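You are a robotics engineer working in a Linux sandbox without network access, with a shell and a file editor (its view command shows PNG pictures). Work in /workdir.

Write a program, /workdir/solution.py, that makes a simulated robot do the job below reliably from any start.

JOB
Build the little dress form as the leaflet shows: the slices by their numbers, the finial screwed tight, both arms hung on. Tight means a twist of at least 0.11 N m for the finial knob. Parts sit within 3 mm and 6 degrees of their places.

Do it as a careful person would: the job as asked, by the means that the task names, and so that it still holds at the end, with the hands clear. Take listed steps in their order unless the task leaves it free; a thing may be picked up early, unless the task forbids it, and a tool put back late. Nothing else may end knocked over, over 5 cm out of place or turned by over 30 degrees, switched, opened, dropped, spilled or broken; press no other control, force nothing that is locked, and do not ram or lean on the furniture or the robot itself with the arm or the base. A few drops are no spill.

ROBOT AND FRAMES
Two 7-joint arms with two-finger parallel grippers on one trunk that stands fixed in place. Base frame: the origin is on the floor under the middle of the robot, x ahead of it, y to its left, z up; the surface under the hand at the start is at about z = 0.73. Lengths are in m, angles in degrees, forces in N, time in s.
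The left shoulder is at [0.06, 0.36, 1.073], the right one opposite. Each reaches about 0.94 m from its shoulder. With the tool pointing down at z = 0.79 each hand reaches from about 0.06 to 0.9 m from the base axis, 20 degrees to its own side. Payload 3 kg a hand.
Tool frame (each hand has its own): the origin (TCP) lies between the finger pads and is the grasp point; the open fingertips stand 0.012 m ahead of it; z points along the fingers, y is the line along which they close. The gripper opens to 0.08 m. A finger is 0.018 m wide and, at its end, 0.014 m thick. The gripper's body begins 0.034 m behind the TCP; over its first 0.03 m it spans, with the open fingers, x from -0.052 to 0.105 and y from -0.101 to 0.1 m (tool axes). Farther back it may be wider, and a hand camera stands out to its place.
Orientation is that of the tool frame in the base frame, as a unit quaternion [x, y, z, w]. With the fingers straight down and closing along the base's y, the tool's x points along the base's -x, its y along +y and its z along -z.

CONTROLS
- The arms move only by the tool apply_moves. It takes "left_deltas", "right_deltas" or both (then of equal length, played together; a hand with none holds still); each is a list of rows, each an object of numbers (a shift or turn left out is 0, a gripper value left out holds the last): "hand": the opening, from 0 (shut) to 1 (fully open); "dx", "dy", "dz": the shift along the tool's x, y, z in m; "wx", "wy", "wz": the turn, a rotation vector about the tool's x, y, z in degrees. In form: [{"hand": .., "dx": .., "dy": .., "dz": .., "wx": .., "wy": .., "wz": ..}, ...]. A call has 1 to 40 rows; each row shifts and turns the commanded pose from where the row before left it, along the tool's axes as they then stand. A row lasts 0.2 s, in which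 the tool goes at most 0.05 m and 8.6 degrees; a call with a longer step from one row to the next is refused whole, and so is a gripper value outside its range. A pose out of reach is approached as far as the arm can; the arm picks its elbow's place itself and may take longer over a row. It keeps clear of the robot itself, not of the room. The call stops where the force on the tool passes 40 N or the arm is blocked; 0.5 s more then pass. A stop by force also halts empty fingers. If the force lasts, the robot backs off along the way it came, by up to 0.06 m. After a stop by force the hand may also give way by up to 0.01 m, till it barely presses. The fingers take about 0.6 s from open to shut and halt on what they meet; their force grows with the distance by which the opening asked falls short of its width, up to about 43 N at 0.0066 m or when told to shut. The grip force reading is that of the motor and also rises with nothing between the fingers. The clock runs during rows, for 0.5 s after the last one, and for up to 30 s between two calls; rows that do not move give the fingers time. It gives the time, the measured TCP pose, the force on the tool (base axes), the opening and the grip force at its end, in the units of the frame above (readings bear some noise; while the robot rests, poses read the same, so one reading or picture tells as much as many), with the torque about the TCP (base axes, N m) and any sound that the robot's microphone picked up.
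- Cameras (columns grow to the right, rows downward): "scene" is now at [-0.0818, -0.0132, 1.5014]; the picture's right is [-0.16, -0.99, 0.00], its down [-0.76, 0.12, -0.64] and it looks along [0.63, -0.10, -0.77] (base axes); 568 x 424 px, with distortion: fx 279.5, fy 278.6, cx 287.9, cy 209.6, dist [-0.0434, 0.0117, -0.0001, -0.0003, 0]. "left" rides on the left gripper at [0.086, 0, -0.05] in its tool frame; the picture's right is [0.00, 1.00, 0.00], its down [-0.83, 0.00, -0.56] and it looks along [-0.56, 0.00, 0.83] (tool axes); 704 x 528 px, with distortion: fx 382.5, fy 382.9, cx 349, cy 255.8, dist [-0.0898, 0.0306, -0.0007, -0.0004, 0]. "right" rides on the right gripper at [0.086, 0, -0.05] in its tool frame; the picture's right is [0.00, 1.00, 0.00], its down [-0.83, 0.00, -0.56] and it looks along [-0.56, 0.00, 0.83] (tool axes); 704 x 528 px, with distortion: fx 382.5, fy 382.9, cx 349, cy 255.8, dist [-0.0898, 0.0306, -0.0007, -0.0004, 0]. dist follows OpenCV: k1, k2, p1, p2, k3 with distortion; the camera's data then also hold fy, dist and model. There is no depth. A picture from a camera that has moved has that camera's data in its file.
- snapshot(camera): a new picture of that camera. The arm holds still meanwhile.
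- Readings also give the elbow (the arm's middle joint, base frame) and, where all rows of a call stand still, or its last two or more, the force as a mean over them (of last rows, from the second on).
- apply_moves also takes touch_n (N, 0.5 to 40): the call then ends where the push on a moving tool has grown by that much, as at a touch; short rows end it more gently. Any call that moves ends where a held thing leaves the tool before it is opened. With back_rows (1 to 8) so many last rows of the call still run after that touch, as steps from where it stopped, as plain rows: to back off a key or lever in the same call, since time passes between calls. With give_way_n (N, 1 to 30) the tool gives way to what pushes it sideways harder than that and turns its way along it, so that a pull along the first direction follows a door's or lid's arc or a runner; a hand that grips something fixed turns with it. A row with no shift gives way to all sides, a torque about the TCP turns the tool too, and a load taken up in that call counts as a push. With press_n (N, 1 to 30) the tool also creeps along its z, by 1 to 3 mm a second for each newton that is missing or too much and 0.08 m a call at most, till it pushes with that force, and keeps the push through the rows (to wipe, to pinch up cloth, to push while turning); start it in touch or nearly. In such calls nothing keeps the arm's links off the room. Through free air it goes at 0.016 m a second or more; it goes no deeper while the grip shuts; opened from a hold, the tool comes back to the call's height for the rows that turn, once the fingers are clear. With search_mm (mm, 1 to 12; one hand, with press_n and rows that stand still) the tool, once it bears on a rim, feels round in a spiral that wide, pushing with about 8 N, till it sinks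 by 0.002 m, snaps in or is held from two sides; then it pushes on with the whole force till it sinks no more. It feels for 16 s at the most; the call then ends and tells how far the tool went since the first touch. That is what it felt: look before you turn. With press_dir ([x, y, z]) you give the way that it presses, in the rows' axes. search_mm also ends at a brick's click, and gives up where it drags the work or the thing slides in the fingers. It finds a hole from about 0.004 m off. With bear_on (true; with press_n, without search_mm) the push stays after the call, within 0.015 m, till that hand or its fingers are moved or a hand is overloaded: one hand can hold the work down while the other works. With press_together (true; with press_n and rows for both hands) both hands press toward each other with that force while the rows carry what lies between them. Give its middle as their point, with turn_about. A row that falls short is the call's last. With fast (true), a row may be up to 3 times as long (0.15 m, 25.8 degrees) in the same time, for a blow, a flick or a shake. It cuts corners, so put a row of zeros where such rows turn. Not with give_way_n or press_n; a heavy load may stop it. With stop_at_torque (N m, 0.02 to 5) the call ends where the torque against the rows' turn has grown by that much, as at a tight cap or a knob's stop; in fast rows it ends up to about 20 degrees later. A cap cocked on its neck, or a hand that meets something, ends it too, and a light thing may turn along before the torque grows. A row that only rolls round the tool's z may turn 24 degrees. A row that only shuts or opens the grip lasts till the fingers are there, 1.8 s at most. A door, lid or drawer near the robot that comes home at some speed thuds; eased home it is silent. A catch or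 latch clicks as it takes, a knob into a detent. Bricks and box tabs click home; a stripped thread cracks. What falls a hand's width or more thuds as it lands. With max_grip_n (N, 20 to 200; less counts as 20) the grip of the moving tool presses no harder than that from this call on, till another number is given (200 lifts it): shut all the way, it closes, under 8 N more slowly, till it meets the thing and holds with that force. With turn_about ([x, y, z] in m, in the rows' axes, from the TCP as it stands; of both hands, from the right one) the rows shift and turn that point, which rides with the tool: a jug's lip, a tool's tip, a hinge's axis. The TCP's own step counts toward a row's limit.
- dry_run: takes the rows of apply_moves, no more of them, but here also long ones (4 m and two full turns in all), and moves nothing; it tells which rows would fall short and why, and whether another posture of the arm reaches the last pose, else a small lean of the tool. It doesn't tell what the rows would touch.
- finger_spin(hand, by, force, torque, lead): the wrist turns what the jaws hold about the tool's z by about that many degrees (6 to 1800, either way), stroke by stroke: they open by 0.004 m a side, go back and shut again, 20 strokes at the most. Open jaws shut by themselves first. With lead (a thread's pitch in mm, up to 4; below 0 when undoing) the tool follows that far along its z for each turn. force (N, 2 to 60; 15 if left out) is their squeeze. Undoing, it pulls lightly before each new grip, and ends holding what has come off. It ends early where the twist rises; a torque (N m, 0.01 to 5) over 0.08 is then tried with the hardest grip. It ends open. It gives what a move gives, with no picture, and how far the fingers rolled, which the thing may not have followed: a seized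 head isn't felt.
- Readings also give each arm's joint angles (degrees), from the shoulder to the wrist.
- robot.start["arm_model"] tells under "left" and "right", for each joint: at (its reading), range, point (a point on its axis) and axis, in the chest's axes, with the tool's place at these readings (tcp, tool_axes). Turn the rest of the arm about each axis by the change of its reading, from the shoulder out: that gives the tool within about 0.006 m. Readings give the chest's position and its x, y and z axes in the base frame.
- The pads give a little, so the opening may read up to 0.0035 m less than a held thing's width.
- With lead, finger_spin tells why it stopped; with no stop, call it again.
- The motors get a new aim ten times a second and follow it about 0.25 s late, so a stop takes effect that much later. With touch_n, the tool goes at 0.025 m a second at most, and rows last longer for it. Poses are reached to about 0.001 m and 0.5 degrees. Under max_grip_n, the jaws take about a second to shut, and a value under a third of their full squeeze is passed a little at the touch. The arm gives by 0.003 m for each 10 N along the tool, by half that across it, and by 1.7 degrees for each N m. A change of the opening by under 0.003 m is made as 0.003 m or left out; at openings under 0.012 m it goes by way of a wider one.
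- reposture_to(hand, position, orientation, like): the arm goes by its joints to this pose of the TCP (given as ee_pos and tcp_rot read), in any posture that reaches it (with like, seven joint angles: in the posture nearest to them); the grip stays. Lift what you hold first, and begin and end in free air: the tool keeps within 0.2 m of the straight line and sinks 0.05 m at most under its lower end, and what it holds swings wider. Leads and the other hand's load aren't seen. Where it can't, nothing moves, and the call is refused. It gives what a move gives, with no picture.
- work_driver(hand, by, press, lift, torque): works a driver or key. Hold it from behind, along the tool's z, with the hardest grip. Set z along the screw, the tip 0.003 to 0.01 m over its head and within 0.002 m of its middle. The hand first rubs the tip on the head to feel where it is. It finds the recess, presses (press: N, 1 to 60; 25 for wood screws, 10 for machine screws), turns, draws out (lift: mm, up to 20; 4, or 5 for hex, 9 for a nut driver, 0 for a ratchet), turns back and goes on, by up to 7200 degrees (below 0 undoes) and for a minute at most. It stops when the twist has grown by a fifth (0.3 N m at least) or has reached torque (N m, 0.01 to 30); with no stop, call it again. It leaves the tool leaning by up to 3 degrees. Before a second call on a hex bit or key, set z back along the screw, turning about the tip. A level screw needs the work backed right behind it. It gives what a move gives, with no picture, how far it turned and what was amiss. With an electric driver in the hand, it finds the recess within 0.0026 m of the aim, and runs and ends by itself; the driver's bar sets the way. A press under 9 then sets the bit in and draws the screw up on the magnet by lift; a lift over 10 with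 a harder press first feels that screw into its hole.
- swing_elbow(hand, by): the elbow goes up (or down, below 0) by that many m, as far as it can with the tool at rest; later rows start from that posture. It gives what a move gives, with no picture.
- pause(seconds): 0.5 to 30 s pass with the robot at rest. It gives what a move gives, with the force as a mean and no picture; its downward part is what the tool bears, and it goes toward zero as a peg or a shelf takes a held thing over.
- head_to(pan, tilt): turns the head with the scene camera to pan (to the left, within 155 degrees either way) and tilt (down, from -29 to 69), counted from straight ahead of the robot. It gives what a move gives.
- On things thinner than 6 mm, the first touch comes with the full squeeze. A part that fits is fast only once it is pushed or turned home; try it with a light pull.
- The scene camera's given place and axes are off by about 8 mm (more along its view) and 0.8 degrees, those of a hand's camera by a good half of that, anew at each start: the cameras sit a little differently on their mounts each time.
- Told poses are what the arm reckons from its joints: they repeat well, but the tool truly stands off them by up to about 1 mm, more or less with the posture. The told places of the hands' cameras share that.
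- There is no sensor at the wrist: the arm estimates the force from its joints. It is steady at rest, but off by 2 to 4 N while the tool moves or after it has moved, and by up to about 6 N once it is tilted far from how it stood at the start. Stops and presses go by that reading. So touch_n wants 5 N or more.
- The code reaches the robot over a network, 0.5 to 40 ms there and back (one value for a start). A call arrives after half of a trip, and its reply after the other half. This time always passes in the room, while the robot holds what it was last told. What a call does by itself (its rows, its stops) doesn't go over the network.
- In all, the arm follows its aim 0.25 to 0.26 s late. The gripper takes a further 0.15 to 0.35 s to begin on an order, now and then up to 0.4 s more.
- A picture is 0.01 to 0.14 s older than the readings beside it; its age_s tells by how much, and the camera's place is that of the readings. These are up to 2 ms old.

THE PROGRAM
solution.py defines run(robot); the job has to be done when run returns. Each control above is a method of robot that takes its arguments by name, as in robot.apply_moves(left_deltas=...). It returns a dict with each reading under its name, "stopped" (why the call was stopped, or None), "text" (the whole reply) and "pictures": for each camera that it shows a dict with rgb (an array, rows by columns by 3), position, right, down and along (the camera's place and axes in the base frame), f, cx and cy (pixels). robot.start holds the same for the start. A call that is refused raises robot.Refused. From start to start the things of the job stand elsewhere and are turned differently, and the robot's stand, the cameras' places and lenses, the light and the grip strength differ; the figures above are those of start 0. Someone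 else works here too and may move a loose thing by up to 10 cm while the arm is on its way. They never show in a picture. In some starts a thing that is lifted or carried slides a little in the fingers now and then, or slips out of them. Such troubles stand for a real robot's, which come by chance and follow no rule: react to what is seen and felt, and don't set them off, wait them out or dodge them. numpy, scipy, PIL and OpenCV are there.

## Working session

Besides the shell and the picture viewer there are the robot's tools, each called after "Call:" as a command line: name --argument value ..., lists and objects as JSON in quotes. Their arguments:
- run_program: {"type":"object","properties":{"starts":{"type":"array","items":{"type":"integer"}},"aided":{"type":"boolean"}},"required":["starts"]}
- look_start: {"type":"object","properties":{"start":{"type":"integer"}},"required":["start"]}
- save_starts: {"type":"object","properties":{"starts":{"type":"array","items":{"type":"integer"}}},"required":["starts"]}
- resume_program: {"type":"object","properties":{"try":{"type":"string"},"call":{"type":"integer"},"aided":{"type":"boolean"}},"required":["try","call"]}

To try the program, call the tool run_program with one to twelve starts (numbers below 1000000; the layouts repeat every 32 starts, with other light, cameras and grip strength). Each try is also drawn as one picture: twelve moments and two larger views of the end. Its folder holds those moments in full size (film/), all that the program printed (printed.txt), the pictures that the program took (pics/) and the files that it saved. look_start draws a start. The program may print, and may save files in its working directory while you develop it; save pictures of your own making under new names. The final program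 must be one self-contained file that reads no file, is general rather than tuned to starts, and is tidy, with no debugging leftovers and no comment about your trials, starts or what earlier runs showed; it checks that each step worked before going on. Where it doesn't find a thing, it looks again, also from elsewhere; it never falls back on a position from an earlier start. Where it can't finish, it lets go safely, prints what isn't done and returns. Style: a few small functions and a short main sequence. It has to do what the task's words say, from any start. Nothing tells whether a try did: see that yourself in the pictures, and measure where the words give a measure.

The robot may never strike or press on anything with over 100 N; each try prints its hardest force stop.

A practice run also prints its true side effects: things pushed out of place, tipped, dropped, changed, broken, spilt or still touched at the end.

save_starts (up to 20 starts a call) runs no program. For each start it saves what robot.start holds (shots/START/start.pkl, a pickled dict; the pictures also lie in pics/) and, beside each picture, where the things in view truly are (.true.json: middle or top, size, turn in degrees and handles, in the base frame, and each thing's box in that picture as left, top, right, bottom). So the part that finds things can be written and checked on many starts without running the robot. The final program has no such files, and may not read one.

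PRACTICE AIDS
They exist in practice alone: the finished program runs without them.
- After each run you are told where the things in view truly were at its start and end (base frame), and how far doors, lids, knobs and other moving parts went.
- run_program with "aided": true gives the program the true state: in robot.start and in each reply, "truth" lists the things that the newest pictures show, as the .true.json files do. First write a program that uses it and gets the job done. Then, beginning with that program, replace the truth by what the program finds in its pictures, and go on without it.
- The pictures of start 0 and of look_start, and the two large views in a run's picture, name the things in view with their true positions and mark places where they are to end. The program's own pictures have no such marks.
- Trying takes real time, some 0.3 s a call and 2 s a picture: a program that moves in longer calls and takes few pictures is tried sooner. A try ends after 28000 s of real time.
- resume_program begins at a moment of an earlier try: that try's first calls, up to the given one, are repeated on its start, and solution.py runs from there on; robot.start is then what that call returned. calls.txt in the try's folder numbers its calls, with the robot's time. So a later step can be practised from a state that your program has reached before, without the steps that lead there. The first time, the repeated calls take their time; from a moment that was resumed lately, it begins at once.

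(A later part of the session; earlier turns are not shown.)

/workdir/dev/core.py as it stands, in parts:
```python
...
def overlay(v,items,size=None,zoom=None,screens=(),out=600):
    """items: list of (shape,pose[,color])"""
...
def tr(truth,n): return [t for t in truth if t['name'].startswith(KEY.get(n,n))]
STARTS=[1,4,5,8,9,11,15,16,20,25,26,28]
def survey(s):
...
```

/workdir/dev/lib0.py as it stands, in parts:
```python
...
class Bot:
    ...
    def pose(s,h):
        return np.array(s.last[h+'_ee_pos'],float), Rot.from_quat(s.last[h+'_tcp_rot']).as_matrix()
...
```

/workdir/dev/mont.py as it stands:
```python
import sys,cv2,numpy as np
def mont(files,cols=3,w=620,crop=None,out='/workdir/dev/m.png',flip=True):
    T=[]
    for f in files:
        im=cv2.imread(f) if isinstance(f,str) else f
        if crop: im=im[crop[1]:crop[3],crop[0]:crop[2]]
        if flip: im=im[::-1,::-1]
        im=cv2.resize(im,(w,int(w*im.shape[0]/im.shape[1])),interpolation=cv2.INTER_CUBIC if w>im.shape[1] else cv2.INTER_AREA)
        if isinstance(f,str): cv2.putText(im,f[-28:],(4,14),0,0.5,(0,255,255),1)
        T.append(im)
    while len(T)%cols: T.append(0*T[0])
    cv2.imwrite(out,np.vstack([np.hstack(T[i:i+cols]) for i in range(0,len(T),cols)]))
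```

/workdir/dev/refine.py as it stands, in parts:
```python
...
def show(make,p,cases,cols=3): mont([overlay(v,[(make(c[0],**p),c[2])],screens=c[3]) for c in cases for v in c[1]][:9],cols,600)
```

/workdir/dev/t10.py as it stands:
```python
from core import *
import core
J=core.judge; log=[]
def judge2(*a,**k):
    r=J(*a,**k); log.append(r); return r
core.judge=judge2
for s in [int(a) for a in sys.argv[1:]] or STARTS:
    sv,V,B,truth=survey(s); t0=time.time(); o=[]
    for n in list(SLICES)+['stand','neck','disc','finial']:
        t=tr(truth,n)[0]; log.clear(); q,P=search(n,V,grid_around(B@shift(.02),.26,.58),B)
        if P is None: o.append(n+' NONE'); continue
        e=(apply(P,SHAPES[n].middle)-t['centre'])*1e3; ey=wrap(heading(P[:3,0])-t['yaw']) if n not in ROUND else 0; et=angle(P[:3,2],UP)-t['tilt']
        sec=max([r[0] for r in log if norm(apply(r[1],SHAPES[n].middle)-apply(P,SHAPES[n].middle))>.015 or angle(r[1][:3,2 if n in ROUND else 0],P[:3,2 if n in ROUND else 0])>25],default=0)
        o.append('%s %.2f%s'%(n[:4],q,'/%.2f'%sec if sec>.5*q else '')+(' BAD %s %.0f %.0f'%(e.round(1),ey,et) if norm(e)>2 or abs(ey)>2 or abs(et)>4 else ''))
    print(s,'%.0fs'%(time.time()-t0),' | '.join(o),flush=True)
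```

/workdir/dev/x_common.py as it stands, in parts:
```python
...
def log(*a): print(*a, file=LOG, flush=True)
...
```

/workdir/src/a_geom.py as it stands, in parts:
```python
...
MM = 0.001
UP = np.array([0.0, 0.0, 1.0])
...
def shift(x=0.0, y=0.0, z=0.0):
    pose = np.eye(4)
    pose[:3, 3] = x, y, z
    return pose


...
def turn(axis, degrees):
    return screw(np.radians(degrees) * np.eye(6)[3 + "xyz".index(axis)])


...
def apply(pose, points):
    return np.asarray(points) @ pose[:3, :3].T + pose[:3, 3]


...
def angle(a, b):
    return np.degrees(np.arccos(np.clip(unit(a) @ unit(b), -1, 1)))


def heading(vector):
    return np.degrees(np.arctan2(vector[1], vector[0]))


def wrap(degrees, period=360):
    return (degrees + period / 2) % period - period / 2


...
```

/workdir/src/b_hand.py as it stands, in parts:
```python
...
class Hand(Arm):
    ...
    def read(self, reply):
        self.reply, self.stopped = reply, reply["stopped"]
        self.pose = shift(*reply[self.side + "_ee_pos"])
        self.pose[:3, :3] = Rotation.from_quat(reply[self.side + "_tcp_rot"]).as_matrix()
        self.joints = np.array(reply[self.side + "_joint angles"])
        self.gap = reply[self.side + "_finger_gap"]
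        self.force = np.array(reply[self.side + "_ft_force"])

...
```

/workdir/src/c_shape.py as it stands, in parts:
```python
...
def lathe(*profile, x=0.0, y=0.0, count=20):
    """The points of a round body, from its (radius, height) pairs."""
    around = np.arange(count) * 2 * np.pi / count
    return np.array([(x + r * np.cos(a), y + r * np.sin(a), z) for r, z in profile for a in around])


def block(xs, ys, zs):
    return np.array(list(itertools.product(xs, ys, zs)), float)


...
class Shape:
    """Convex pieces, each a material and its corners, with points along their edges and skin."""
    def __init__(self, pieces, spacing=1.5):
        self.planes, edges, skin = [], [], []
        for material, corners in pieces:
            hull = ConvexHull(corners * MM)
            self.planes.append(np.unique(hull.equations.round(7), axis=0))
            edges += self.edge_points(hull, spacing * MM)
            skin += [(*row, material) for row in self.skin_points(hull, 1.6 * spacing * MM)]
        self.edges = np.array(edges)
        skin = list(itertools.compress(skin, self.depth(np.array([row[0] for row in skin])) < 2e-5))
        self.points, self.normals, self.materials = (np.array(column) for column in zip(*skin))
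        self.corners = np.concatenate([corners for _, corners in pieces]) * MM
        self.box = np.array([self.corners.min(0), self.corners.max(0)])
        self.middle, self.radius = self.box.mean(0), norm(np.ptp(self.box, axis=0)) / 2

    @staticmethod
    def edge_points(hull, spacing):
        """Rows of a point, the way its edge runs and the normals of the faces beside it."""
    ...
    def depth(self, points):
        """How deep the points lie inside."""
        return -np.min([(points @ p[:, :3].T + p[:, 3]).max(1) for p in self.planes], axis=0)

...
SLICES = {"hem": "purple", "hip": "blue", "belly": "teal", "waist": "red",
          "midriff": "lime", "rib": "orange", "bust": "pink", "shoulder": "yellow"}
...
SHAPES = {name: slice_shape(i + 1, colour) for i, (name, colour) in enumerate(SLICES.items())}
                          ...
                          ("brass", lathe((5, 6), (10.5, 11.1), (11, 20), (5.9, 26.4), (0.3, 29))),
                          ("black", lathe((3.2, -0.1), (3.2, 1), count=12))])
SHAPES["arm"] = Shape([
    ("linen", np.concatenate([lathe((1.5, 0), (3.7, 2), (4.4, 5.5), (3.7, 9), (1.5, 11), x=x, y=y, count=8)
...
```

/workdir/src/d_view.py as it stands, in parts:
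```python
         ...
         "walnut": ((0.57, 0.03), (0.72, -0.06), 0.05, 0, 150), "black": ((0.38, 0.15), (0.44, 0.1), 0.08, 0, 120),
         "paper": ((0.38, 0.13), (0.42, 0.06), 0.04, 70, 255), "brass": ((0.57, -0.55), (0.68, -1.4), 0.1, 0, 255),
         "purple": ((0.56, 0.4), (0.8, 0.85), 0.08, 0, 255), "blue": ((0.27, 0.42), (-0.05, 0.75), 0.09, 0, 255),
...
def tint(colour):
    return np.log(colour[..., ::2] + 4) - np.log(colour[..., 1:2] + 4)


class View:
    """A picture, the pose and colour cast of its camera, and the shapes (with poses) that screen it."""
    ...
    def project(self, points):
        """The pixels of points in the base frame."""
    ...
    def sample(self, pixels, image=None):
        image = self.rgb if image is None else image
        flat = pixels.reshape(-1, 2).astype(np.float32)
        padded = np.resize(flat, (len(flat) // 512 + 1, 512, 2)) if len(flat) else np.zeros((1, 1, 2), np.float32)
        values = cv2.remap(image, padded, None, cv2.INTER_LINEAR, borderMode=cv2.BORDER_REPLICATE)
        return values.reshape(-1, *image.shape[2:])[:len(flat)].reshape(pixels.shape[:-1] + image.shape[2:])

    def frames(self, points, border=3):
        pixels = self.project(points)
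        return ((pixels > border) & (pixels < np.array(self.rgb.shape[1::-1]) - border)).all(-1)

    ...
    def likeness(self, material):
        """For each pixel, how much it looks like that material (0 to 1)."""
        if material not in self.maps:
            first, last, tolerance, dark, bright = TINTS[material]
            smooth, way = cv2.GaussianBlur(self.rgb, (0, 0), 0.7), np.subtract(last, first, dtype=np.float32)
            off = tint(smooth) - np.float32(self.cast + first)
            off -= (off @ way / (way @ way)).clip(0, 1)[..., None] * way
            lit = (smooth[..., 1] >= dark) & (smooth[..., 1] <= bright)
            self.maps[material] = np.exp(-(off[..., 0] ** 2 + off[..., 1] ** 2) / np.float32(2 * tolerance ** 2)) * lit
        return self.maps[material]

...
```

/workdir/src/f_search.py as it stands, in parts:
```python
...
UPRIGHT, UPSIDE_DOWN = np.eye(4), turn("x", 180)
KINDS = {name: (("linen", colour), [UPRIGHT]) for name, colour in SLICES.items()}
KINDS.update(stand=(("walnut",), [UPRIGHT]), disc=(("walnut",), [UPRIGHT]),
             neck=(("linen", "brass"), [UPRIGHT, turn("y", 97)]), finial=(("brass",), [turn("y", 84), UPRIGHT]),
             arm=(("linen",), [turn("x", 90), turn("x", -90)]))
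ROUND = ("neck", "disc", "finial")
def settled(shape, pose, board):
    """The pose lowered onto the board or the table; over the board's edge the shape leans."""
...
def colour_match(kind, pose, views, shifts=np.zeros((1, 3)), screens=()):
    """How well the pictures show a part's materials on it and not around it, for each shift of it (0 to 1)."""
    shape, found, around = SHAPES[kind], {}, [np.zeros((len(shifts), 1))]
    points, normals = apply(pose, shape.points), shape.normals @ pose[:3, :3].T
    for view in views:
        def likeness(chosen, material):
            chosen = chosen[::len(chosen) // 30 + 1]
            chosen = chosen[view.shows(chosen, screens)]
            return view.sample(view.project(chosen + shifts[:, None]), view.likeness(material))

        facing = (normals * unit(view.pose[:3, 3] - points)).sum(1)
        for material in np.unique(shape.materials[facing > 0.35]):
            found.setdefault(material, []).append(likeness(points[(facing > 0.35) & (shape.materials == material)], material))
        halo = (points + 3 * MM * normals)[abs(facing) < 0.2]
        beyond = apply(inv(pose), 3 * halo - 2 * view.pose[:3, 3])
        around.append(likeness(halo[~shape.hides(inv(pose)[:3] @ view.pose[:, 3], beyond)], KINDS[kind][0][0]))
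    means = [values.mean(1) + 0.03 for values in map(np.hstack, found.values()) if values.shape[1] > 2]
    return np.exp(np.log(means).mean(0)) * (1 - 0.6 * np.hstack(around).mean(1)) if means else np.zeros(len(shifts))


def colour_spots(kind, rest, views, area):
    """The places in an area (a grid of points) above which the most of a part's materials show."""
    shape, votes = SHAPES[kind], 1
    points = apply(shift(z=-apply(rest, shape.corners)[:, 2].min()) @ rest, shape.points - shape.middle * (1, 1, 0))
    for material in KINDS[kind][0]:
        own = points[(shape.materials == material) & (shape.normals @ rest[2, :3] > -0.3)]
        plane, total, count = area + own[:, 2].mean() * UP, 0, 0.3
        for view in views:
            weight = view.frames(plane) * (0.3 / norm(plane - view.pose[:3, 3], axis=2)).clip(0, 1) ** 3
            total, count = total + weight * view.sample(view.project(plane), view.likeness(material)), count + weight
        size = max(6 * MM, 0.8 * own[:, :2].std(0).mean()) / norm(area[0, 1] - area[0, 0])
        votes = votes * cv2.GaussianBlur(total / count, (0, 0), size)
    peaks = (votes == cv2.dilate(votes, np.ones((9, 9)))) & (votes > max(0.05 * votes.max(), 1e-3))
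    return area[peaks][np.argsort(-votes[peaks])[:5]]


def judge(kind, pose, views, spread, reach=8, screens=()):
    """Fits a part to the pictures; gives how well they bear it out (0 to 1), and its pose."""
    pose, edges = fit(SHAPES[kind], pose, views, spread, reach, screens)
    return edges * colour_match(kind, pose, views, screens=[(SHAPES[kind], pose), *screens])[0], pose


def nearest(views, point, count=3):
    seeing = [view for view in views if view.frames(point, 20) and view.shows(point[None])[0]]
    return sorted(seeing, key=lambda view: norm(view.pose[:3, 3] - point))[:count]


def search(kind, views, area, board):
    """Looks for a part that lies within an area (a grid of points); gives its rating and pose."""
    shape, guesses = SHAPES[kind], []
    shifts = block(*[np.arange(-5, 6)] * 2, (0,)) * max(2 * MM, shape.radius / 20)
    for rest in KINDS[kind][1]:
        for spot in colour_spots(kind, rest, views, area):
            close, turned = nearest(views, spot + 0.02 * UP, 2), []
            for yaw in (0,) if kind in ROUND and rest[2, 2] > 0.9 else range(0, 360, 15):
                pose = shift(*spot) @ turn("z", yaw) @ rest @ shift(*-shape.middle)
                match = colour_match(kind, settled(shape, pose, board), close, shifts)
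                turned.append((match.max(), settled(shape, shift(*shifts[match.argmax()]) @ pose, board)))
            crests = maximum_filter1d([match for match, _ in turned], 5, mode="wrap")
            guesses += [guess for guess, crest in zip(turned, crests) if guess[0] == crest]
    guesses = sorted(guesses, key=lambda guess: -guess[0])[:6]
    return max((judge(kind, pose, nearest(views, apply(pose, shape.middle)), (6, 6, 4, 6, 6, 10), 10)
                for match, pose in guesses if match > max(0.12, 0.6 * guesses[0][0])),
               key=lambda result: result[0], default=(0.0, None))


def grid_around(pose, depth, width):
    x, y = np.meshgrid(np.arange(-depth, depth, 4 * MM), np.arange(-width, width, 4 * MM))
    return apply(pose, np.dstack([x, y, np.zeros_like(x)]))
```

```bash
cd /workdir/dev; python3 - <<'E'
import re
p='/workdir/src/f_search.py'; s=open(p).read()
a=s.index('def colour_spots'); b=s.index('def judge')
s=s[:a]+'''def colour_spots(kind, rest, views, area):
    """The places in an area (a grid of points) above which the most of a part's materials show."""
    shape, votes = SHAPES[kind], []
    points = apply(shift(z=-apply(rest, shape.corners)[:, 2].min()) @ rest, shape.points)
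    for material in KINDS[kind][0]:
        own = points[(shape.materials == material) & (shape.normals @ rest[2, :3] > -0.3)]
        plane, total, count = area + own[:, 2].mean() * UP, 0, 0.3
        for view in views:
            weight = view.frames(plane) * (0.3 / norm(plane - view.pose[:3, 3], axis=2)).clip(0, 1) ** 3
            total, count = total + weight * view.sample(view.project(plane), view.likeness(material)), count + weight
        size = 0.7 * points[:, :2].std(0).mean() * (1 + len(votes)) / norm(area[0, 1] - area[0, 0])
        votes.append(cv2.GaussianBlur(total / count, (0, 0), size))
    peaks = (votes[0] == cv2.dilate(votes[0], np.ones((9, 9)))) & (votes[0] > 0.05)
    strength = np.prod(votes, axis=0)[peaks]
    return area[peaks][np.argsort(-strength)[:min(6, np.sum(strength > 0.05 * strength.max(initial=0)))]]


'''+s[b:]
s=s.replace('turn("y", 84)','turn("y", 90)')
open(p,'w').write(s)
E
(python3 t10.py 1 4 5 8 9 11 > o1.txt 2>&1 &  python3 t10.py 15 16 20 25 26 28 > o2.txt 2>&1; wait; cat o1.txt o2.txt)
cat > t13.py <<'E'
from core import *
I=[]
for s in STARTS[:9]:
    n='finial'; sv,V,B,truth=survey(s); t=tr(truth,n)[0]; sh=SHAPES[n]
    q,P=search(n,V,grid_around(shift(*t['centre'][:2],BOARD_Z),.05,.05),B)
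    for v in nearest(V,P[:3,3],2):
        I.append(overlay(v,[(sh,P)],out=300)); w=View.__new__(View); w.__dict__=dict(v.__dict__); w.rgb=np.dstack([v.likeness('brass'),v.likeness('linen')*.5,v.likeness('wood')])*255; I.append(overlay(w,[(sh,P)],out=300))
mont(I,6,300)
E
python3 t13.py
```

```text
1 17s hem 0.45/0.33 | hip 0.75/0.48 | bell 0.69/0.43 | wais 0.75/0.46 | midr 0.68 | rib 0.69/0.36 | bust 0.73 | shou 0.58/0.38 | stan 0.60/0.48 | neck 0.67 | disc 0.66 | fini 0.49/0.36 BAD [-1.9  1.4 -1.1] 0 -88
4 16s hem 0.77/0.43 | hip 0.68/0.47 | bell 0.64/0.42 | wais 0.70/0.49 | midr 0.62 | rib 0.64 | bust 0.80 | shou 0.56/0.39 | stan 0.60/0.54 | neck 0.67 | disc 0.68 | fini 0.62/0.33 BAD [-0.1 -1.4 -1.2] 0 -85
5 18s hem 0.80/0.54 | hip 0.63/0.41 | bell 0.65/0.37 | wais 0.74/0.48 | midr 0.31/0.17 BAD [1.1 1.9 0. ] -10 2 | rib 0.59/0.35 | bust 0.78 | shou 0.53/0.38 | stan 0.62/0.57 BAD [-0.5  0.3  2. ] -1 0 | neck 0.70 | disc 0.59 | fini 0.71
8 17s hem 0.77/0.52 | hip 0.63 | bell 0.64/0.37 | wais 0.69/0.43 | midr 0.61 | rib 0.68 | bust 0.79 | shou 0.41/0.23 | stan 0.59/0.52 | neck 0.16/0.09 BAD [ -40.9 -802.1    4.4] 0 -11 | disc 0.70 | fini 0.82/0.59
9 16s hem 0.79/0.45 | hip 0.66/0.43 | bell 0.67/0.39 | wais 0.74/0.47 | midr 0.62 | rib 0.66 BAD [1.9 0.7 0.5] 1 0 | bust 0.76 | shou 0.49/0.34 | stan 0.56/0.53 | neck 0.76 BAD [1.3 1.  1.2] 0 1 | disc 0.60 | fini 0.55/0.41 BAD [ 3.7  0.9 -0.6] 0 -82
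11 15s hem 0.79/0.51 | hip 0.48/0.37 | bell 0.63/0.41 | wais 0.23/0.18 BAD [-3.3 -3.8  0.4] -30 3 | midr 0.65 | rib 0.59 | bust 0.72 | shou 0.48/0.31 | stan 0.57/0.46 | neck 0.58 | disc 0.56 | fini 0.42/0.32 BAD [2.2 0.1 0. ] 0 -1
15 16s hem 0.73/0.46 | hip 0.71/0.38 | bell 0.68/0.43 | wais 0.66/0.45 | midr 0.65 | rib 0.63 | bust 0.82 | shou 0.10/0.07 BAD [ 5.2 -1.   0.2] -7 8 | stan 0.66/0.52 | neck 0.59 | disc 0.67 | fini 0.51/0.39 BAD [-3.3 -1.8 -2. ] 0 -81
16 17s hem 0.70 | hip 0.72/0.46 | bell 0.66/0.44 | wais 0.70/0.45 | midr 0.69 | rib 0.06/0.05 BAD [ 6.  35.4 -2.9] -125 20 | bust 0.77 | shou 0.56/0.40 | stan 0.67/0.52 | neck 0.55 | disc 0.71 | fini 0.60/0.43
20 15s hem 0.77/0.53 | hip 0.64/0.43 | bell 0.66/0.35 | wais 0.61/0.45 | midr 0.67 | rib 0.52 BAD [-1.8 -1.2 -0. ] -0 -1 | bust 0.73 | shou 0.52 | stan 0.58/0.56 BAD [-1.5 -0.3  1.4] -0 0 | neck 0.77 | disc 0.29 BAD [-1.3 -4.5 -4.7] 0 2 | fini 0.44/0.32 BAD [-0.8  0.2 -0.8] 0 -88
25 17s hem 0.73/0.55 | hip 0.61/0.41 | bell 0.69/0.44 | wais 0.63/0.49 | midr 0.66 | rib 0.54/0.34 | bust 0.79 | shou 0.49/0.35 | stan 0.67/0.53 | neck 0.70 | disc 0.29 BAD [-0.   4.6 -6. ] 0 2 | fini 0.64/0.40
26 16s hem 0.70/0.51 | hip 0.54/0.43 | bell 0.66/0.38 | wais 0.68/0.47 | midr 0.66 | rib 0.70 | bust 0.76 | shou 0.39 BAD [-0.2 -0.5  2.4] -0 3 | stan 0.61/0.45 | neck 0.65 | disc 0.62 | fini 0.50/0.36 BAD [0.9 0.1 0.8] 0 -86
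28 15s hem 0.73/0.44 | hip 0.73/0.48 | bell 0.67/0.43 | wais 0.68/0.46 | midr 0.64 | rib 0.69 | bust 0.78 | shou 0.50/0.33 | stan 0.58/0.41 | neck 0.62 | disc 0.61 | fini 0.57/0.46 BAD [-1.3  1.  -1.8] 0 -87
```

View /workdir/dev/m.png

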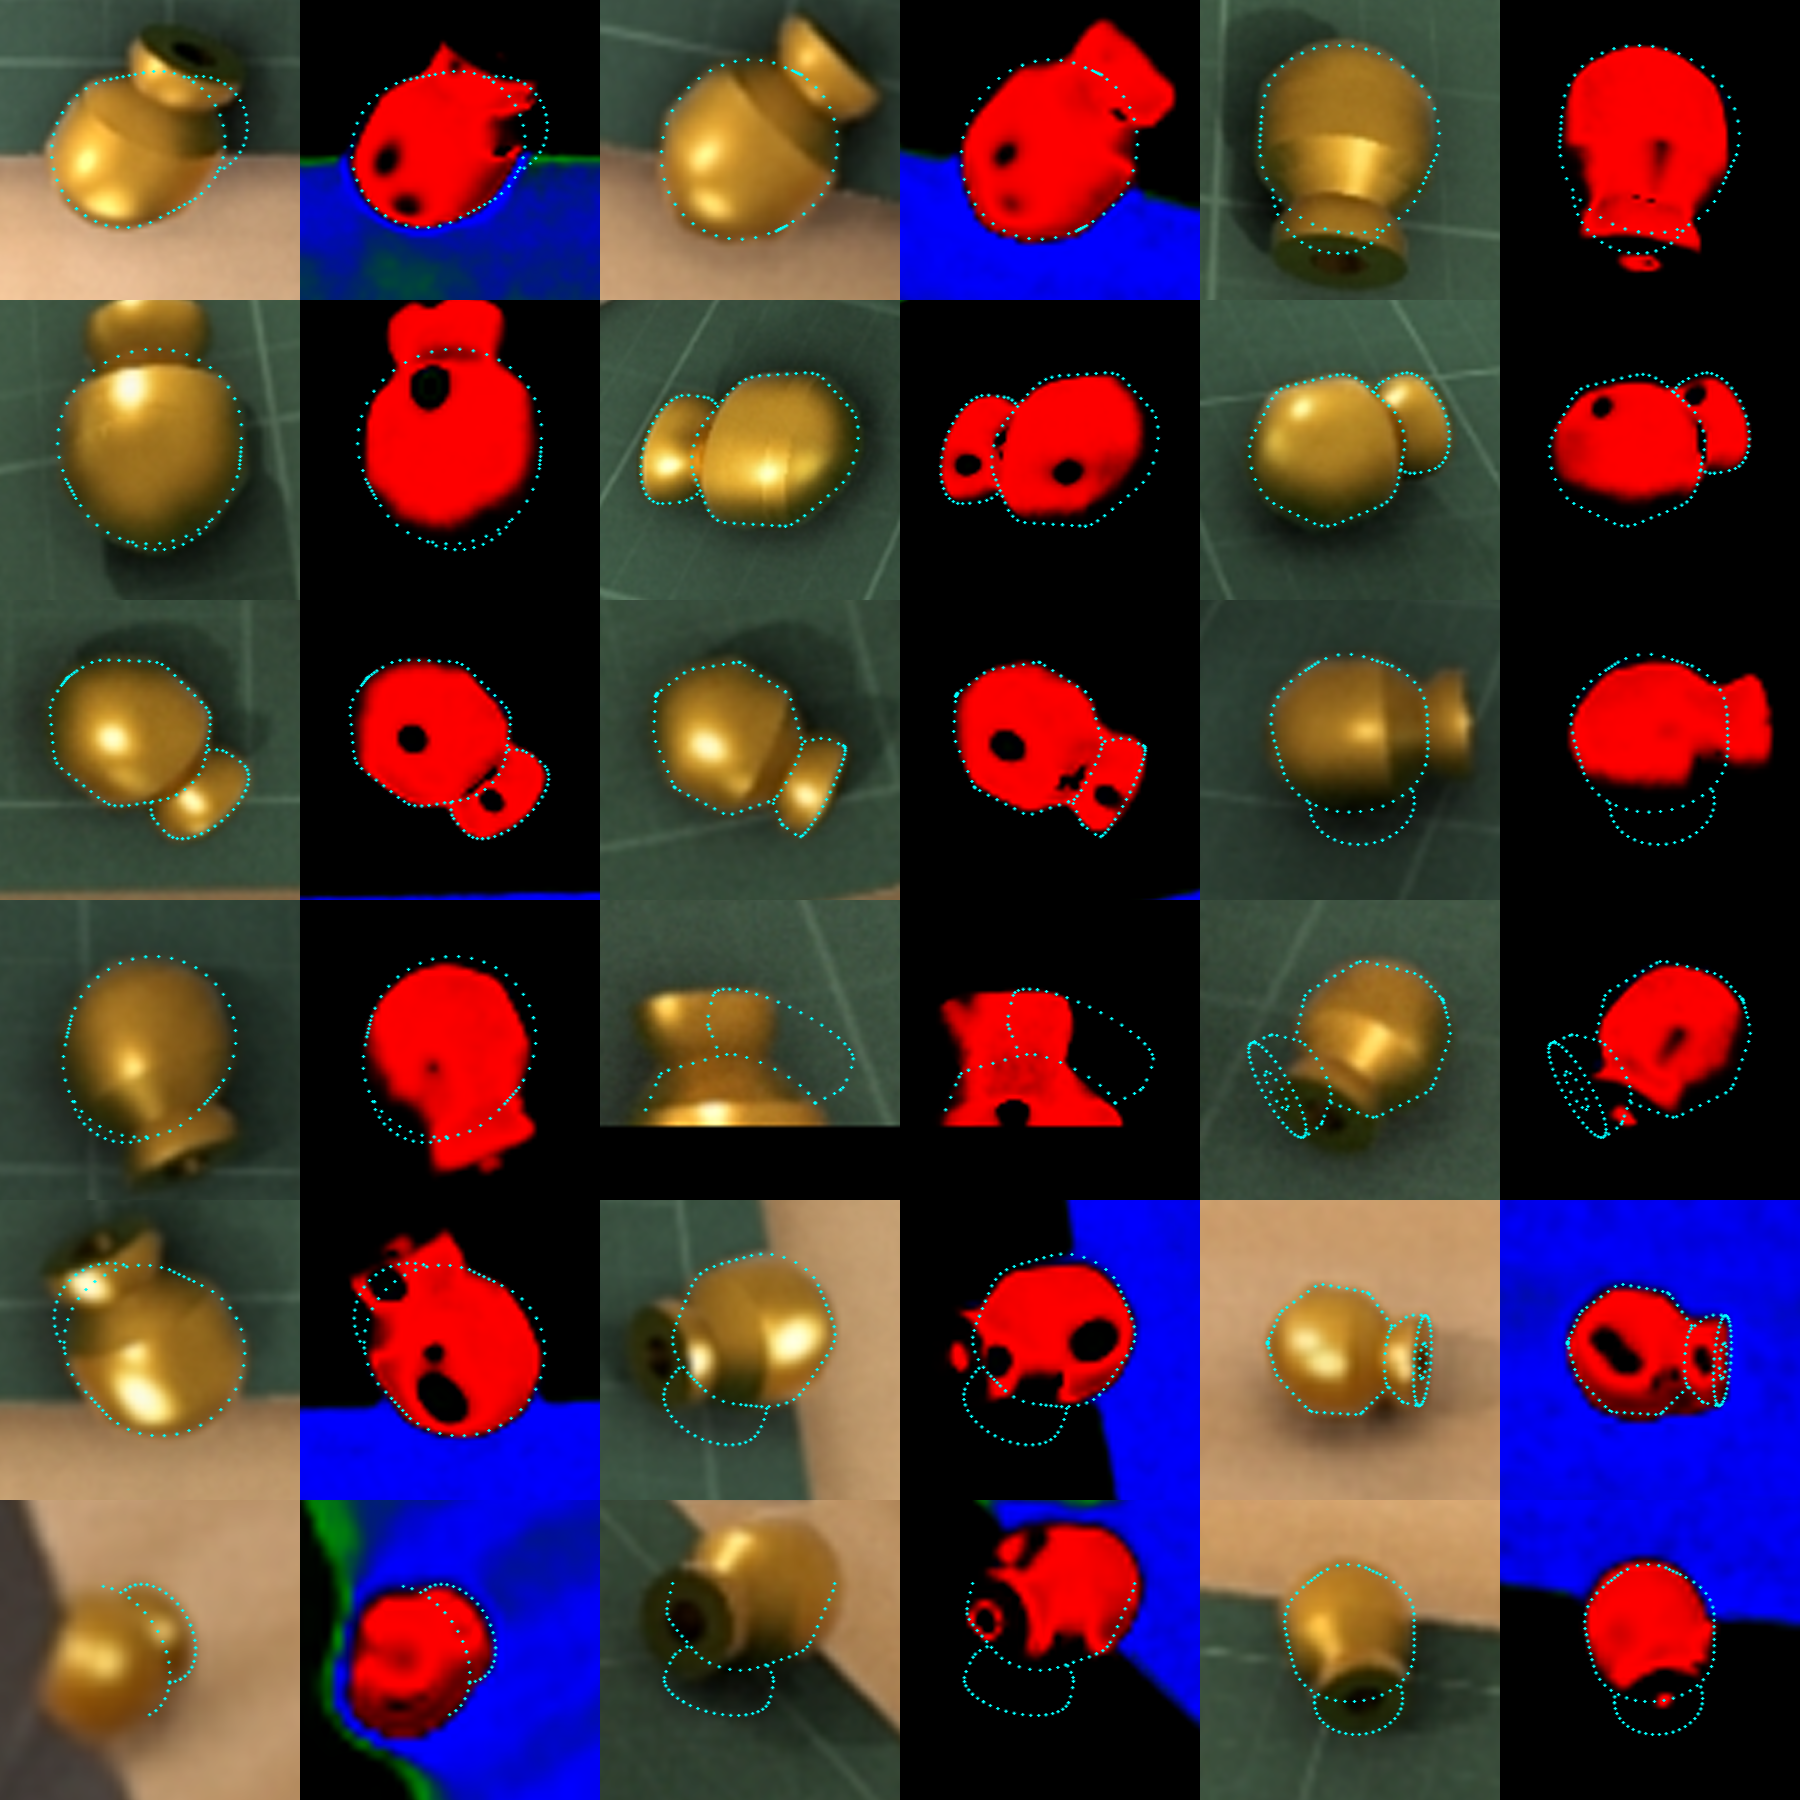

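```bash
cd /workdir/dev; python3 - <<'E'
p='/workdir/src/f_search.py'; s=open(p).read()
a=s.index('def search'); b=s.index('def grid_around')
s=s[:a]+'''def sweep(kind, rest, spot, views, board, yaws, step):
    """For each yaw of a part that lies near a spot: the best match of its colours, and the pose."""
    shape, shifts, guesses = SHAPES[kind], block(range(-4, 5), range(-4, 5), (0,)) * step, []
    for yaw in (0,) if kind in ROUND and abs(rest[2, 2]) > 0.9 else yaws:
        pose = shift(*spot) @ turn("z", yaw) @ rest @ shift(*-shape.middle)
        match = colour_match(kind, settled(shape, pose, board), views, shifts)
        guesses.append((match.max(), settled(shape, shift(*shifts[match.argmax()]) @ pose, board)))
    return guesses


def best_of(guesses):
    return max(guesses, key=lambda guess: guess[0], default=(0.0, None))


def search(kind, views, area, board):
    """Looks for a part that lies within an area (a grid of points); gives its rating and pose."""
    shape, guesses = SHAPES[kind], []
    for rest in KINDS[kind][1]:
        for spot in colour_spots(kind, rest, views, area):
            close = nearest(views, spot + 0.02 * UP, 2)
            match, pose = best_of(sweep(kind, rest, spot, close, board, range(0, 360, 45), 2 * MM + shape.radius / 16))
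            if match > max(0.1, 0.5 * best_of(guesses)[0]):
                turned = sweep(kind, rest, apply(pose, shape.middle), close, board, range(0, 360, 12), 1.5 * MM)
                crests = maximum_filter1d([match for match, _ in turned], 5, mode="wrap")
                guesses += [guess for guess, crest in zip(turned, crests) if guess[0] == crest]
    guesses = sorted(guesses, key=lambda guess: -guess[0])[:5]
    return best_of(judge(kind, pose, nearest(views, apply(pose, shape.middle)), (5, 5, 3, 4, 4, 10), 8)
                   for match, pose in guesses if match > 0.7 * guesses[0][0])


'''+s[b:]
s=s.replace('''    means = [values.mean(1) + 0.03 for values in map(np.hstack, found.values()) if values.shape[1] > 2]
    return np.exp(np.log(means).mean(0)) * (1 - 0.6 * np.hstack(around).mean(1)) if means else np.zeros(len(shifts))''',
'''    found = [values for values in map(np.hstack, found.values()) if values.shape[1] > 2] or [np.zeros((len(shifts), 1))]
    match = np.average([np.log(values.mean(1) + 0.03) for values in found], 0, [values.shape[1] for values in found])
    return np.exp(match) * (1 - 0.6 * np.hstack(around).mean(1))''')
open(p,'w').write(s)
p='/workdir/src/d_view.py'; s=open(p).read()
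s=s.replace('"brass": ((0.57, -0.55), (0.68, -1.4), 0.1, 0, 255)','"brass": ((0.55, -0.55), (0.6, -1.4), (0.17, 0.08), 0, 255)')
s=s.replace('''            smooth, way = cv2.GaussianBlur(self.rgb, (0, 0), 0.7), np.subtract(last, first, dtype=np.float32)
            off = tint(smooth) - np.float32(self.cast + first)
''','''            smooth, way = cv2.GaussianBlur(self.rgb, (0, 0), 0.7), np.float32(np.subtract(last, first) / tolerance)
            off = (tint(smooth) - np.float32(self.cast + first)) / np.float32(tolerance)
''').replace('np.exp(-(off[..., 0] ** 2 + off[..., 1] ** 2) / np.float32(2 * tolerance ** 2)) * lit','np.exp(-(off[..., 0] ** 2 + off[..., 1] ** 2) / 2) * lit')
open(p,'w').write(s)
p='/workdir/src/c_shape.py'; s=open(p).read()
s=s.replace('("black", lathe((3.2, -0.1), (3.2, 1), count=12))])','("brass", lathe((3.2, -0.1), (3.2, 1), count=12))])')
open(p,'w').write(s)
E
(python3 t10.py 1 4 5 8 9 11 > o1.txt 2>&1 &  python3 t10.py 15 16 20 25 26 28 > o2.txt 2>&1; wait; cat o1.txt o2.txt)
```

```text
1 13s hem 0.60/0.44 BAD [-1.1  0.4 -0.4] -180 1 | hip 0.75/0.48 | bell 0.69/0.43 | wais 0.70/0.44 | midr 0.70 | rib 0.69/0.37 | bust 0.73 | shou 0.57/0.39 | stan 0.59/0.48 | neck 0.65 | disc 0.62 | fini 0.64/0.48
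4 10s hem 0.78/0.45 | hip 0.69/0.47 | bell 0.63/0.42 | wais 0.70/0.49 | midr 0.66 | rib 0.66 | bust 0.80 | shou 0.54 | stan 0.60/0.54 | neck 0.70 | disc 0.67 | fini 0.75/0.63
5 12s hem 0.79/0.54 | hip 0.64/0.43 | bell 0.65/0.37 | wais 0.74/0.49 | midr 0.70 | rib 0.59/0.36 | bust 0.78 | shou 0.52/0.38 | stan 0.62/0.57 BAD [-0.5  0.3  2. ] -1 0 | neck 0.71 | disc 0.58 | fini 0.80
8 12s hem 0.76/0.52 | hip 0.63/0.33 | bell 0.63/0.38 | wais 0.69/0.45 | midr 0.64 | rib 0.68 | bust 0.79 | shou 0.51/0.35 | stan 0.59/0.52 | neck 0.21 BAD [ -38.9 -805.3    7.7] 0 -9 | disc 0.58 | fini 0.84/0.55
9 11s hem 0.79/0.46 | hip 0.66/0.44 | bell 0.66/0.39 | wais 0.74/0.47 | midr 0.65 | rib 0.52 BAD [1.8 0.9 0.4] 1 1 | bust 0.76 | shou 0.48/0.34 | stan 0.56/0.53 | neck 0.76 BAD [1.3 1.  1.2] 0 1 | disc 0.56 | fini 0.71/0.58
11 10s hem 0.79/0.51 | hip 0.48/0.38 | bell 0.62/0.40 | wais 0.60/0.42 | midr 0.67 | rib 0.60 | bust 0.73 | shou 0.46/0.32 | stan 0.55/0.47 | neck 0.60 | disc 0.58 | fini 0.71/0.50
15 12s hem 0.72/0.49 | hip 0.71/0.40 | bell 0.68/0.43 | wais 0.65/0.44 | midr 0.69 | rib 0.62/0.34 | bust 0.82 | shou 0.53/0.38 | stan 0.65/0.53 | neck 0.57 | disc 0.65 | fini 0.67/0.46
16 11s hem 0.71/0.46 | hip 0.70/0.47 | bell 0.66/0.45 | wais 0.69/0.44 | midr 0.73 | rib 0.53 | bust 0.77 | shou 0.55/0.40 | stan 0.67/0.54 | neck 0.55 | disc 0.69 | fini 0.60/0.46
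20 11s hem 0.77/0.53 | hip 0.63/0.43 | bell 0.65/0.36 | wais 0.61/0.45 | midr 0.70 | rib 0.50/0.30 BAD [-1.8 -1.2 -0.1] 0 -1 | bust 0.73 | shou 0.51/0.33 | stan 0.55/0.43 BAD [-0.4  0.2  1.9] 179 1 | neck 0.75 | disc 0.17 BAD [ -1.2  -9.9 -11.5] 0 1 | fini 0.45/0.44 BAD [1.2 1.6 0.8] 0 3
25 13s hem 0.72/0.53 | hip 0.61/0.42 | bell 0.69/0.44 | wais 0.63/0.49 | midr 0.70 | rib 0.52/0.33 | bust 0.78 | shou 0.48/0.35 | stan 0.67/0.53 | neck 0.71 | disc 0.29 BAD [ 0.   4.6 -6.1] 0 1 | fini 0.64/0.37
26 12s hem 0.69/0.50 | hip 0.55/0.44 | bell 0.65/0.39 | wais 0.68/0.48 | midr 0.69 | rib 0.71 | bust 0.76 | shou 0.50/0.36 | stan 0.61/0.46 | neck 0.65 | disc 0.58 | fini 0.65/0.59 BAD [ 0.4 -1.2  1.8] 0 -2
28 12s hem 0.73/0.44 | hip 0.73/0.48 | bell 0.66/0.42 | wais 0.70/0.47 | midr 0.67 | rib 0.69 | bust 0.78 | shou 0.48 | stan 0.58/0.43 | neck 0.64 | disc 0.61 | fini 0.75/0.47
```

```bash
cd /workdir/dev; python3 - <<'E'
p='/workdir/src/f_search.py'; s=open(p).read()
s=s.replace('''             neck=(("linen", "brass"), [UPRIGHT, turn("y", 97)]), finial=(("brass",), [turn("y", 90), UPRIGHT]),
             arm=(("linen",), [turn("x", 90), turn("x", -90)]))
''','''             neck=(("linen", "brass"), [UPRIGHT, turn("y", 97)]), finial=(("brass",), [turn("y", 90), UPRIGHT]),
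             leaflet=(("paper",), [UPRIGHT]))
KINDS.update({arm: (("linen",), [turn("x", 90), turn("x", -90)]) for arm in ARMS})
''')
s=s.replace("halo = (points + 3 * MM * normals)[abs(facing) < 0.2]","halo = (points + max(3 * MM, shape.radius / 20) * normals)[abs(facing) < 0.2]")
s=s.replace('''def colour_spots(kind, rest, views, area):''','''def colour_spots(kind, rest, views, area, others):''')
s=s.replace('''    strength = np.prod(votes, axis=0)[peaks]
''','''    for other, pose in others:
        peaks[peaks] = other.depth(apply(inv(pose), area[peaks] + 0.01 * UP)) < -4 * MM
    strength = np.prod(np.add(votes, 0.002), axis=0)[peaks]
''')
a=s.index('def search'); b=s.index('def grid_around')
s=s[:a]+'''def search(kind, views, area, board, others=()):
    """Looks for a part within an area (a grid of points) among other things; gives its rating and pose."""
    shape, guesses = SHAPES[kind], []
    for rest in KINDS[kind][1]:
        for spot in colour_spots(kind, rest, views, area, others):
            close = nearest(views, spot + 0.02 * UP, 2)
            match, pose = best_of(sweep(kind, rest, spot, close, board, range(0, 360, 45), 2 * MM + shape.radius / 16))
            if match > max(0.1, 0.5 * best_of(guesses)[0]):
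                turned = sweep(kind, rest, apply(pose, shape.middle), close, board, range(0, 360, 12), 1.5 * MM)
                crests = maximum_filter1d([match for match, _ in turned], 5, mode="wrap")
                guesses += [guess for guess, crest in zip(turned, crests) if guess[0] == crest]

    def tried(pose):
        return judge(kind, pose, nearest(views, apply(pose, shape.middle)), (5, 5, 3, 4, 4, 10), 8, others)

    guesses = sorted(guesses, key=lambda guess: -guess[0])[:5]
    rating, pose = best_of(tried(pose) for match, pose in guesses if match > 0.7 * guesses[0][0])
    if pose is None or kind in ROUND:
        return rating, pose
    return best_of(tried(pose @ shift(*shape.middle) @ turn("z", yaw) @ shift(*-shape.middle)) for yaw in (0, 180))


def find_leaflet(view, board):
    """The leaflet stands somewhere behind the board."""
    shifts, guesses = block(np.arange(-0.12, 0.15, 0.01), np.arange(-0.3, 0.3, 0.01), (0,)), []
    for yaw in range(-24, 25, 4):
        pose = board @ shift(0.33, 0, TABLE_Z - BOARD_Z) @ turn("z", yaw)
        match = colour_match("leaflet", pose, [view], shifts)
        guesses.append((match.max(), shift(*shifts[match.argmax()]) @ pose))
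    guesses = sorted(guesses, key=lambda guess: -guess[0])[:4]
    return best_of(judge("leaflet", pose, [view], (20, 20, 2, 0.5, 0.5, 4), 10) for _, pose in guesses)


'''+s[b:]
open(p,'w').write(s)
p='/workdir/src/c_shape.py'; s=open(p).read()
s=s.replace('SHAPES["arm"] = Shape([','ARMS = ("first arm", "second arm")\nSHAPES[ARMS[0]] = SHAPES[ARMS[1]] = Shape([')
s=s.replace('''        self.middle, self.radius = self.box.mean(0), norm(np.ptp(self.box, axis=0)) / 2
''','''        self.middle, self.radius = self.box.mean(0), norm(np.ptp(self.box, axis=0)) / 2
        self.cell = min(self.radius / 8, 0.015)
        self.sparse = self.points[np.unique((self.points / self.cell).round(), axis=0, return_index=True)[1]]
''')
open(p,'w').write(s)
E
cat > t10.py <<'E'
from core import *
import core
J=core.judge; log=[]
def judge2(*a,**k):
    r=J(*a,**k); log.append(r); return r
core.judge=judge2
for s in [int(a) for a in sys.argv[1:]] or STARTS:
    sv,V,B,truth=survey(s); t0=time.time(); o=[]; others=[]
    q,P=find_leaflet(sv,B); t=tr(truth,'leaflet')[0]; o.append('leaf %.2f %s %.0f'%(q,((apply(P,SHAPES['leaflet'].middle)-t['centre'])*1e3).round(),wrap(heading(P[:3,0])-t['yaw'],90)))
    for n in ['stand']+list(SLICES)+['neck','finial']:
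        t=tr(truth,n)[0]; log.clear(); q,P=search(n,V,grid_around(B@shift(.02),.26,.58),B,others)
        if P is None: o.append(n+' NONE'); continue
        others.append((SHAPES[n],P))
        e=(apply(P,SHAPES[n].middle)-t['centre'])*1e3; ey=wrap(heading(P[:3,0])-t['yaw']) if n not in ROUND else 0; et=angle(P[:3,2],UP)-t['tilt']
        sec=max([r[0] for r in log if norm(apply(r[1],SHAPES[n].middle)-apply(P,SHAPES[n].middle))>.015 or angle(r[1][:3,2 if n in ROUND else 0],P[:3,2 if n in ROUND else 0])>25],default=0)
        o.append('%s %.2f%s'%(n[:4],q,'/%.2f'%sec if sec>.78*q else '')+(' BAD %s %.0f %.0f'%(e.round(1),ey,et) if norm(e)>2.5 or abs(ey)>2 or abs(et)>4 else ''))
    print(s,'%.0fs'%(time.time()-t0),' | '.join(o),flush=True)
E
(python3 t10.py 1 4 5 8 9 11 > o1.txt 2>&1 &  python3 t10.py 15 16 20 25 26 28 > o2.txt 2>&1; wait; cat o1.txt o2.txt)
```

```text
1 15s leaf 0.55 [ 1. -0.  1.] 1 | stan 0.60/0.48 | hem 0.74/0.60 | hip 0.75 | bell 0.69 | wais 0.70 | midr 0.70 | rib 0.68 | bust 0.73 | shou 0.57 | neck 0.65 | fini 0.64
Traceback (most recent call last):
  File "/workdir/dev/t10.py", line 9, in <module>
    q,P=find_leaflet(sv,B); t=tr(truth,'leaflet')[0]; o.append('leaf %.2f %s %.0f'%(q,((apply(P,SHAPES['leaflet'].middle)-t['centre'])*1e3).round(),wrap(heading(P[:3,0])-t['yaw'],90)))
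                              ~~~~~~~~~~~~~~~~~~~^^^
IndexError: list index out of range
15 15s leaf 0.63 [ 1. -2.  2.] -0 | stan 0.66/0.53 | hem 0.72 | hip 0.71 | bell 0.68 | wais 0.66 | midr 0.69 | rib 0.63 | bust 0.83 | shou 0.53 | neck 0.57 | fini 0.67
16 13s leaf 0.28 [-17. -53.  -2.] -13 | stan 0.67/0.54 | hem 0.71 | hip 0.71 | bell 0.66 | wais 0.69 | midr 0.73 | rib 0.52 | bust 0.76 | shou 0.55 | neck 0.55 | fini 0.60
20 16s leaf 0.57 [ 0. -4.  1.] -1 | stan 0.60/0.59 | hem 0.77 | hip 0.64 | bell 0.65 | wais 0.61 | midr 0.70 | rib 0.51 | bust 0.73 | shou 0.51 | neck 0.75 | fini 0.45/0.44
Traceback (most recent call last):
  File "/workdir/dev/t10.py", line 9, in <module>
    q,P=find_leaflet(sv,B); t=tr(truth,'leaflet')[0]; o.append('leaf %.2f %s %.0f'%(q,((apply(P,SHAPES['leaflet'].middle)-t['centre'])*1e3).round(),wrap(heading(P[:3,0])-t['yaw'],90)))
                              ~~~~~~~~~~~~~~~~~~~^^^
IndexError: list index out of range
```

```bash
cd /workdir/dev; cat > t14.py <<'E'
from core import *
I=[]
for s in STARTS:
    sv,V,B,truth=survey(s); q,P=find_leaflet(sv,B); t=tr(truth,'leaflet')
    print(s,'%.2f'%q,(inv(B)@P)[:2,3],heading(P[:3,0]).round(),(((apply(P,SHAPES['leaflet'].middle)-t[0]['centre'])*1e3).round(),t[0]['yaw']) if t else '')
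    I.append(overlay(sv,[(SHAPES['leaflet'],P)],size=260,out=450))
mont(I,4,450,flip=False)
E
python3 t14.py
```

```text
1 0.55 [ 0.33 -0.  ] -0.0 (array([ 1., -0.,  1.]), -91.0)
4 0.66 [ 0.33 -0.09] 8.0 
5 0.61 [0.34 0.  ] -3.0 
8 0.43 [ 0.29 -0.04] -6.0 
9 0.55 [ 0.34 -0.  ] -1.0 
11 0.18 [ 0.38 -0.06] -30.0 (array([ 33., -51.,  -1.]), -83.0)
15 0.63 [0.32 0.04] 4.0 (array([ 1., -2.,  2.]), -86.0)
16 0.28 [0.31 0.03] -8.0 (array([-17., -53.,  -2.]), -85.0)
20 0.57 [ 0.34 -0.03] -2.0 (array([ 0., -4.,  1.]), -91.0)
25 0.59 [ 0.33 -0.01] 9.0 
26 0.65 [ 0.33 -0.05] -8.0 (array([ 2., -1.,  1.]), -97.0)
28 0.53 [0.29 0.06] -8.0 
```

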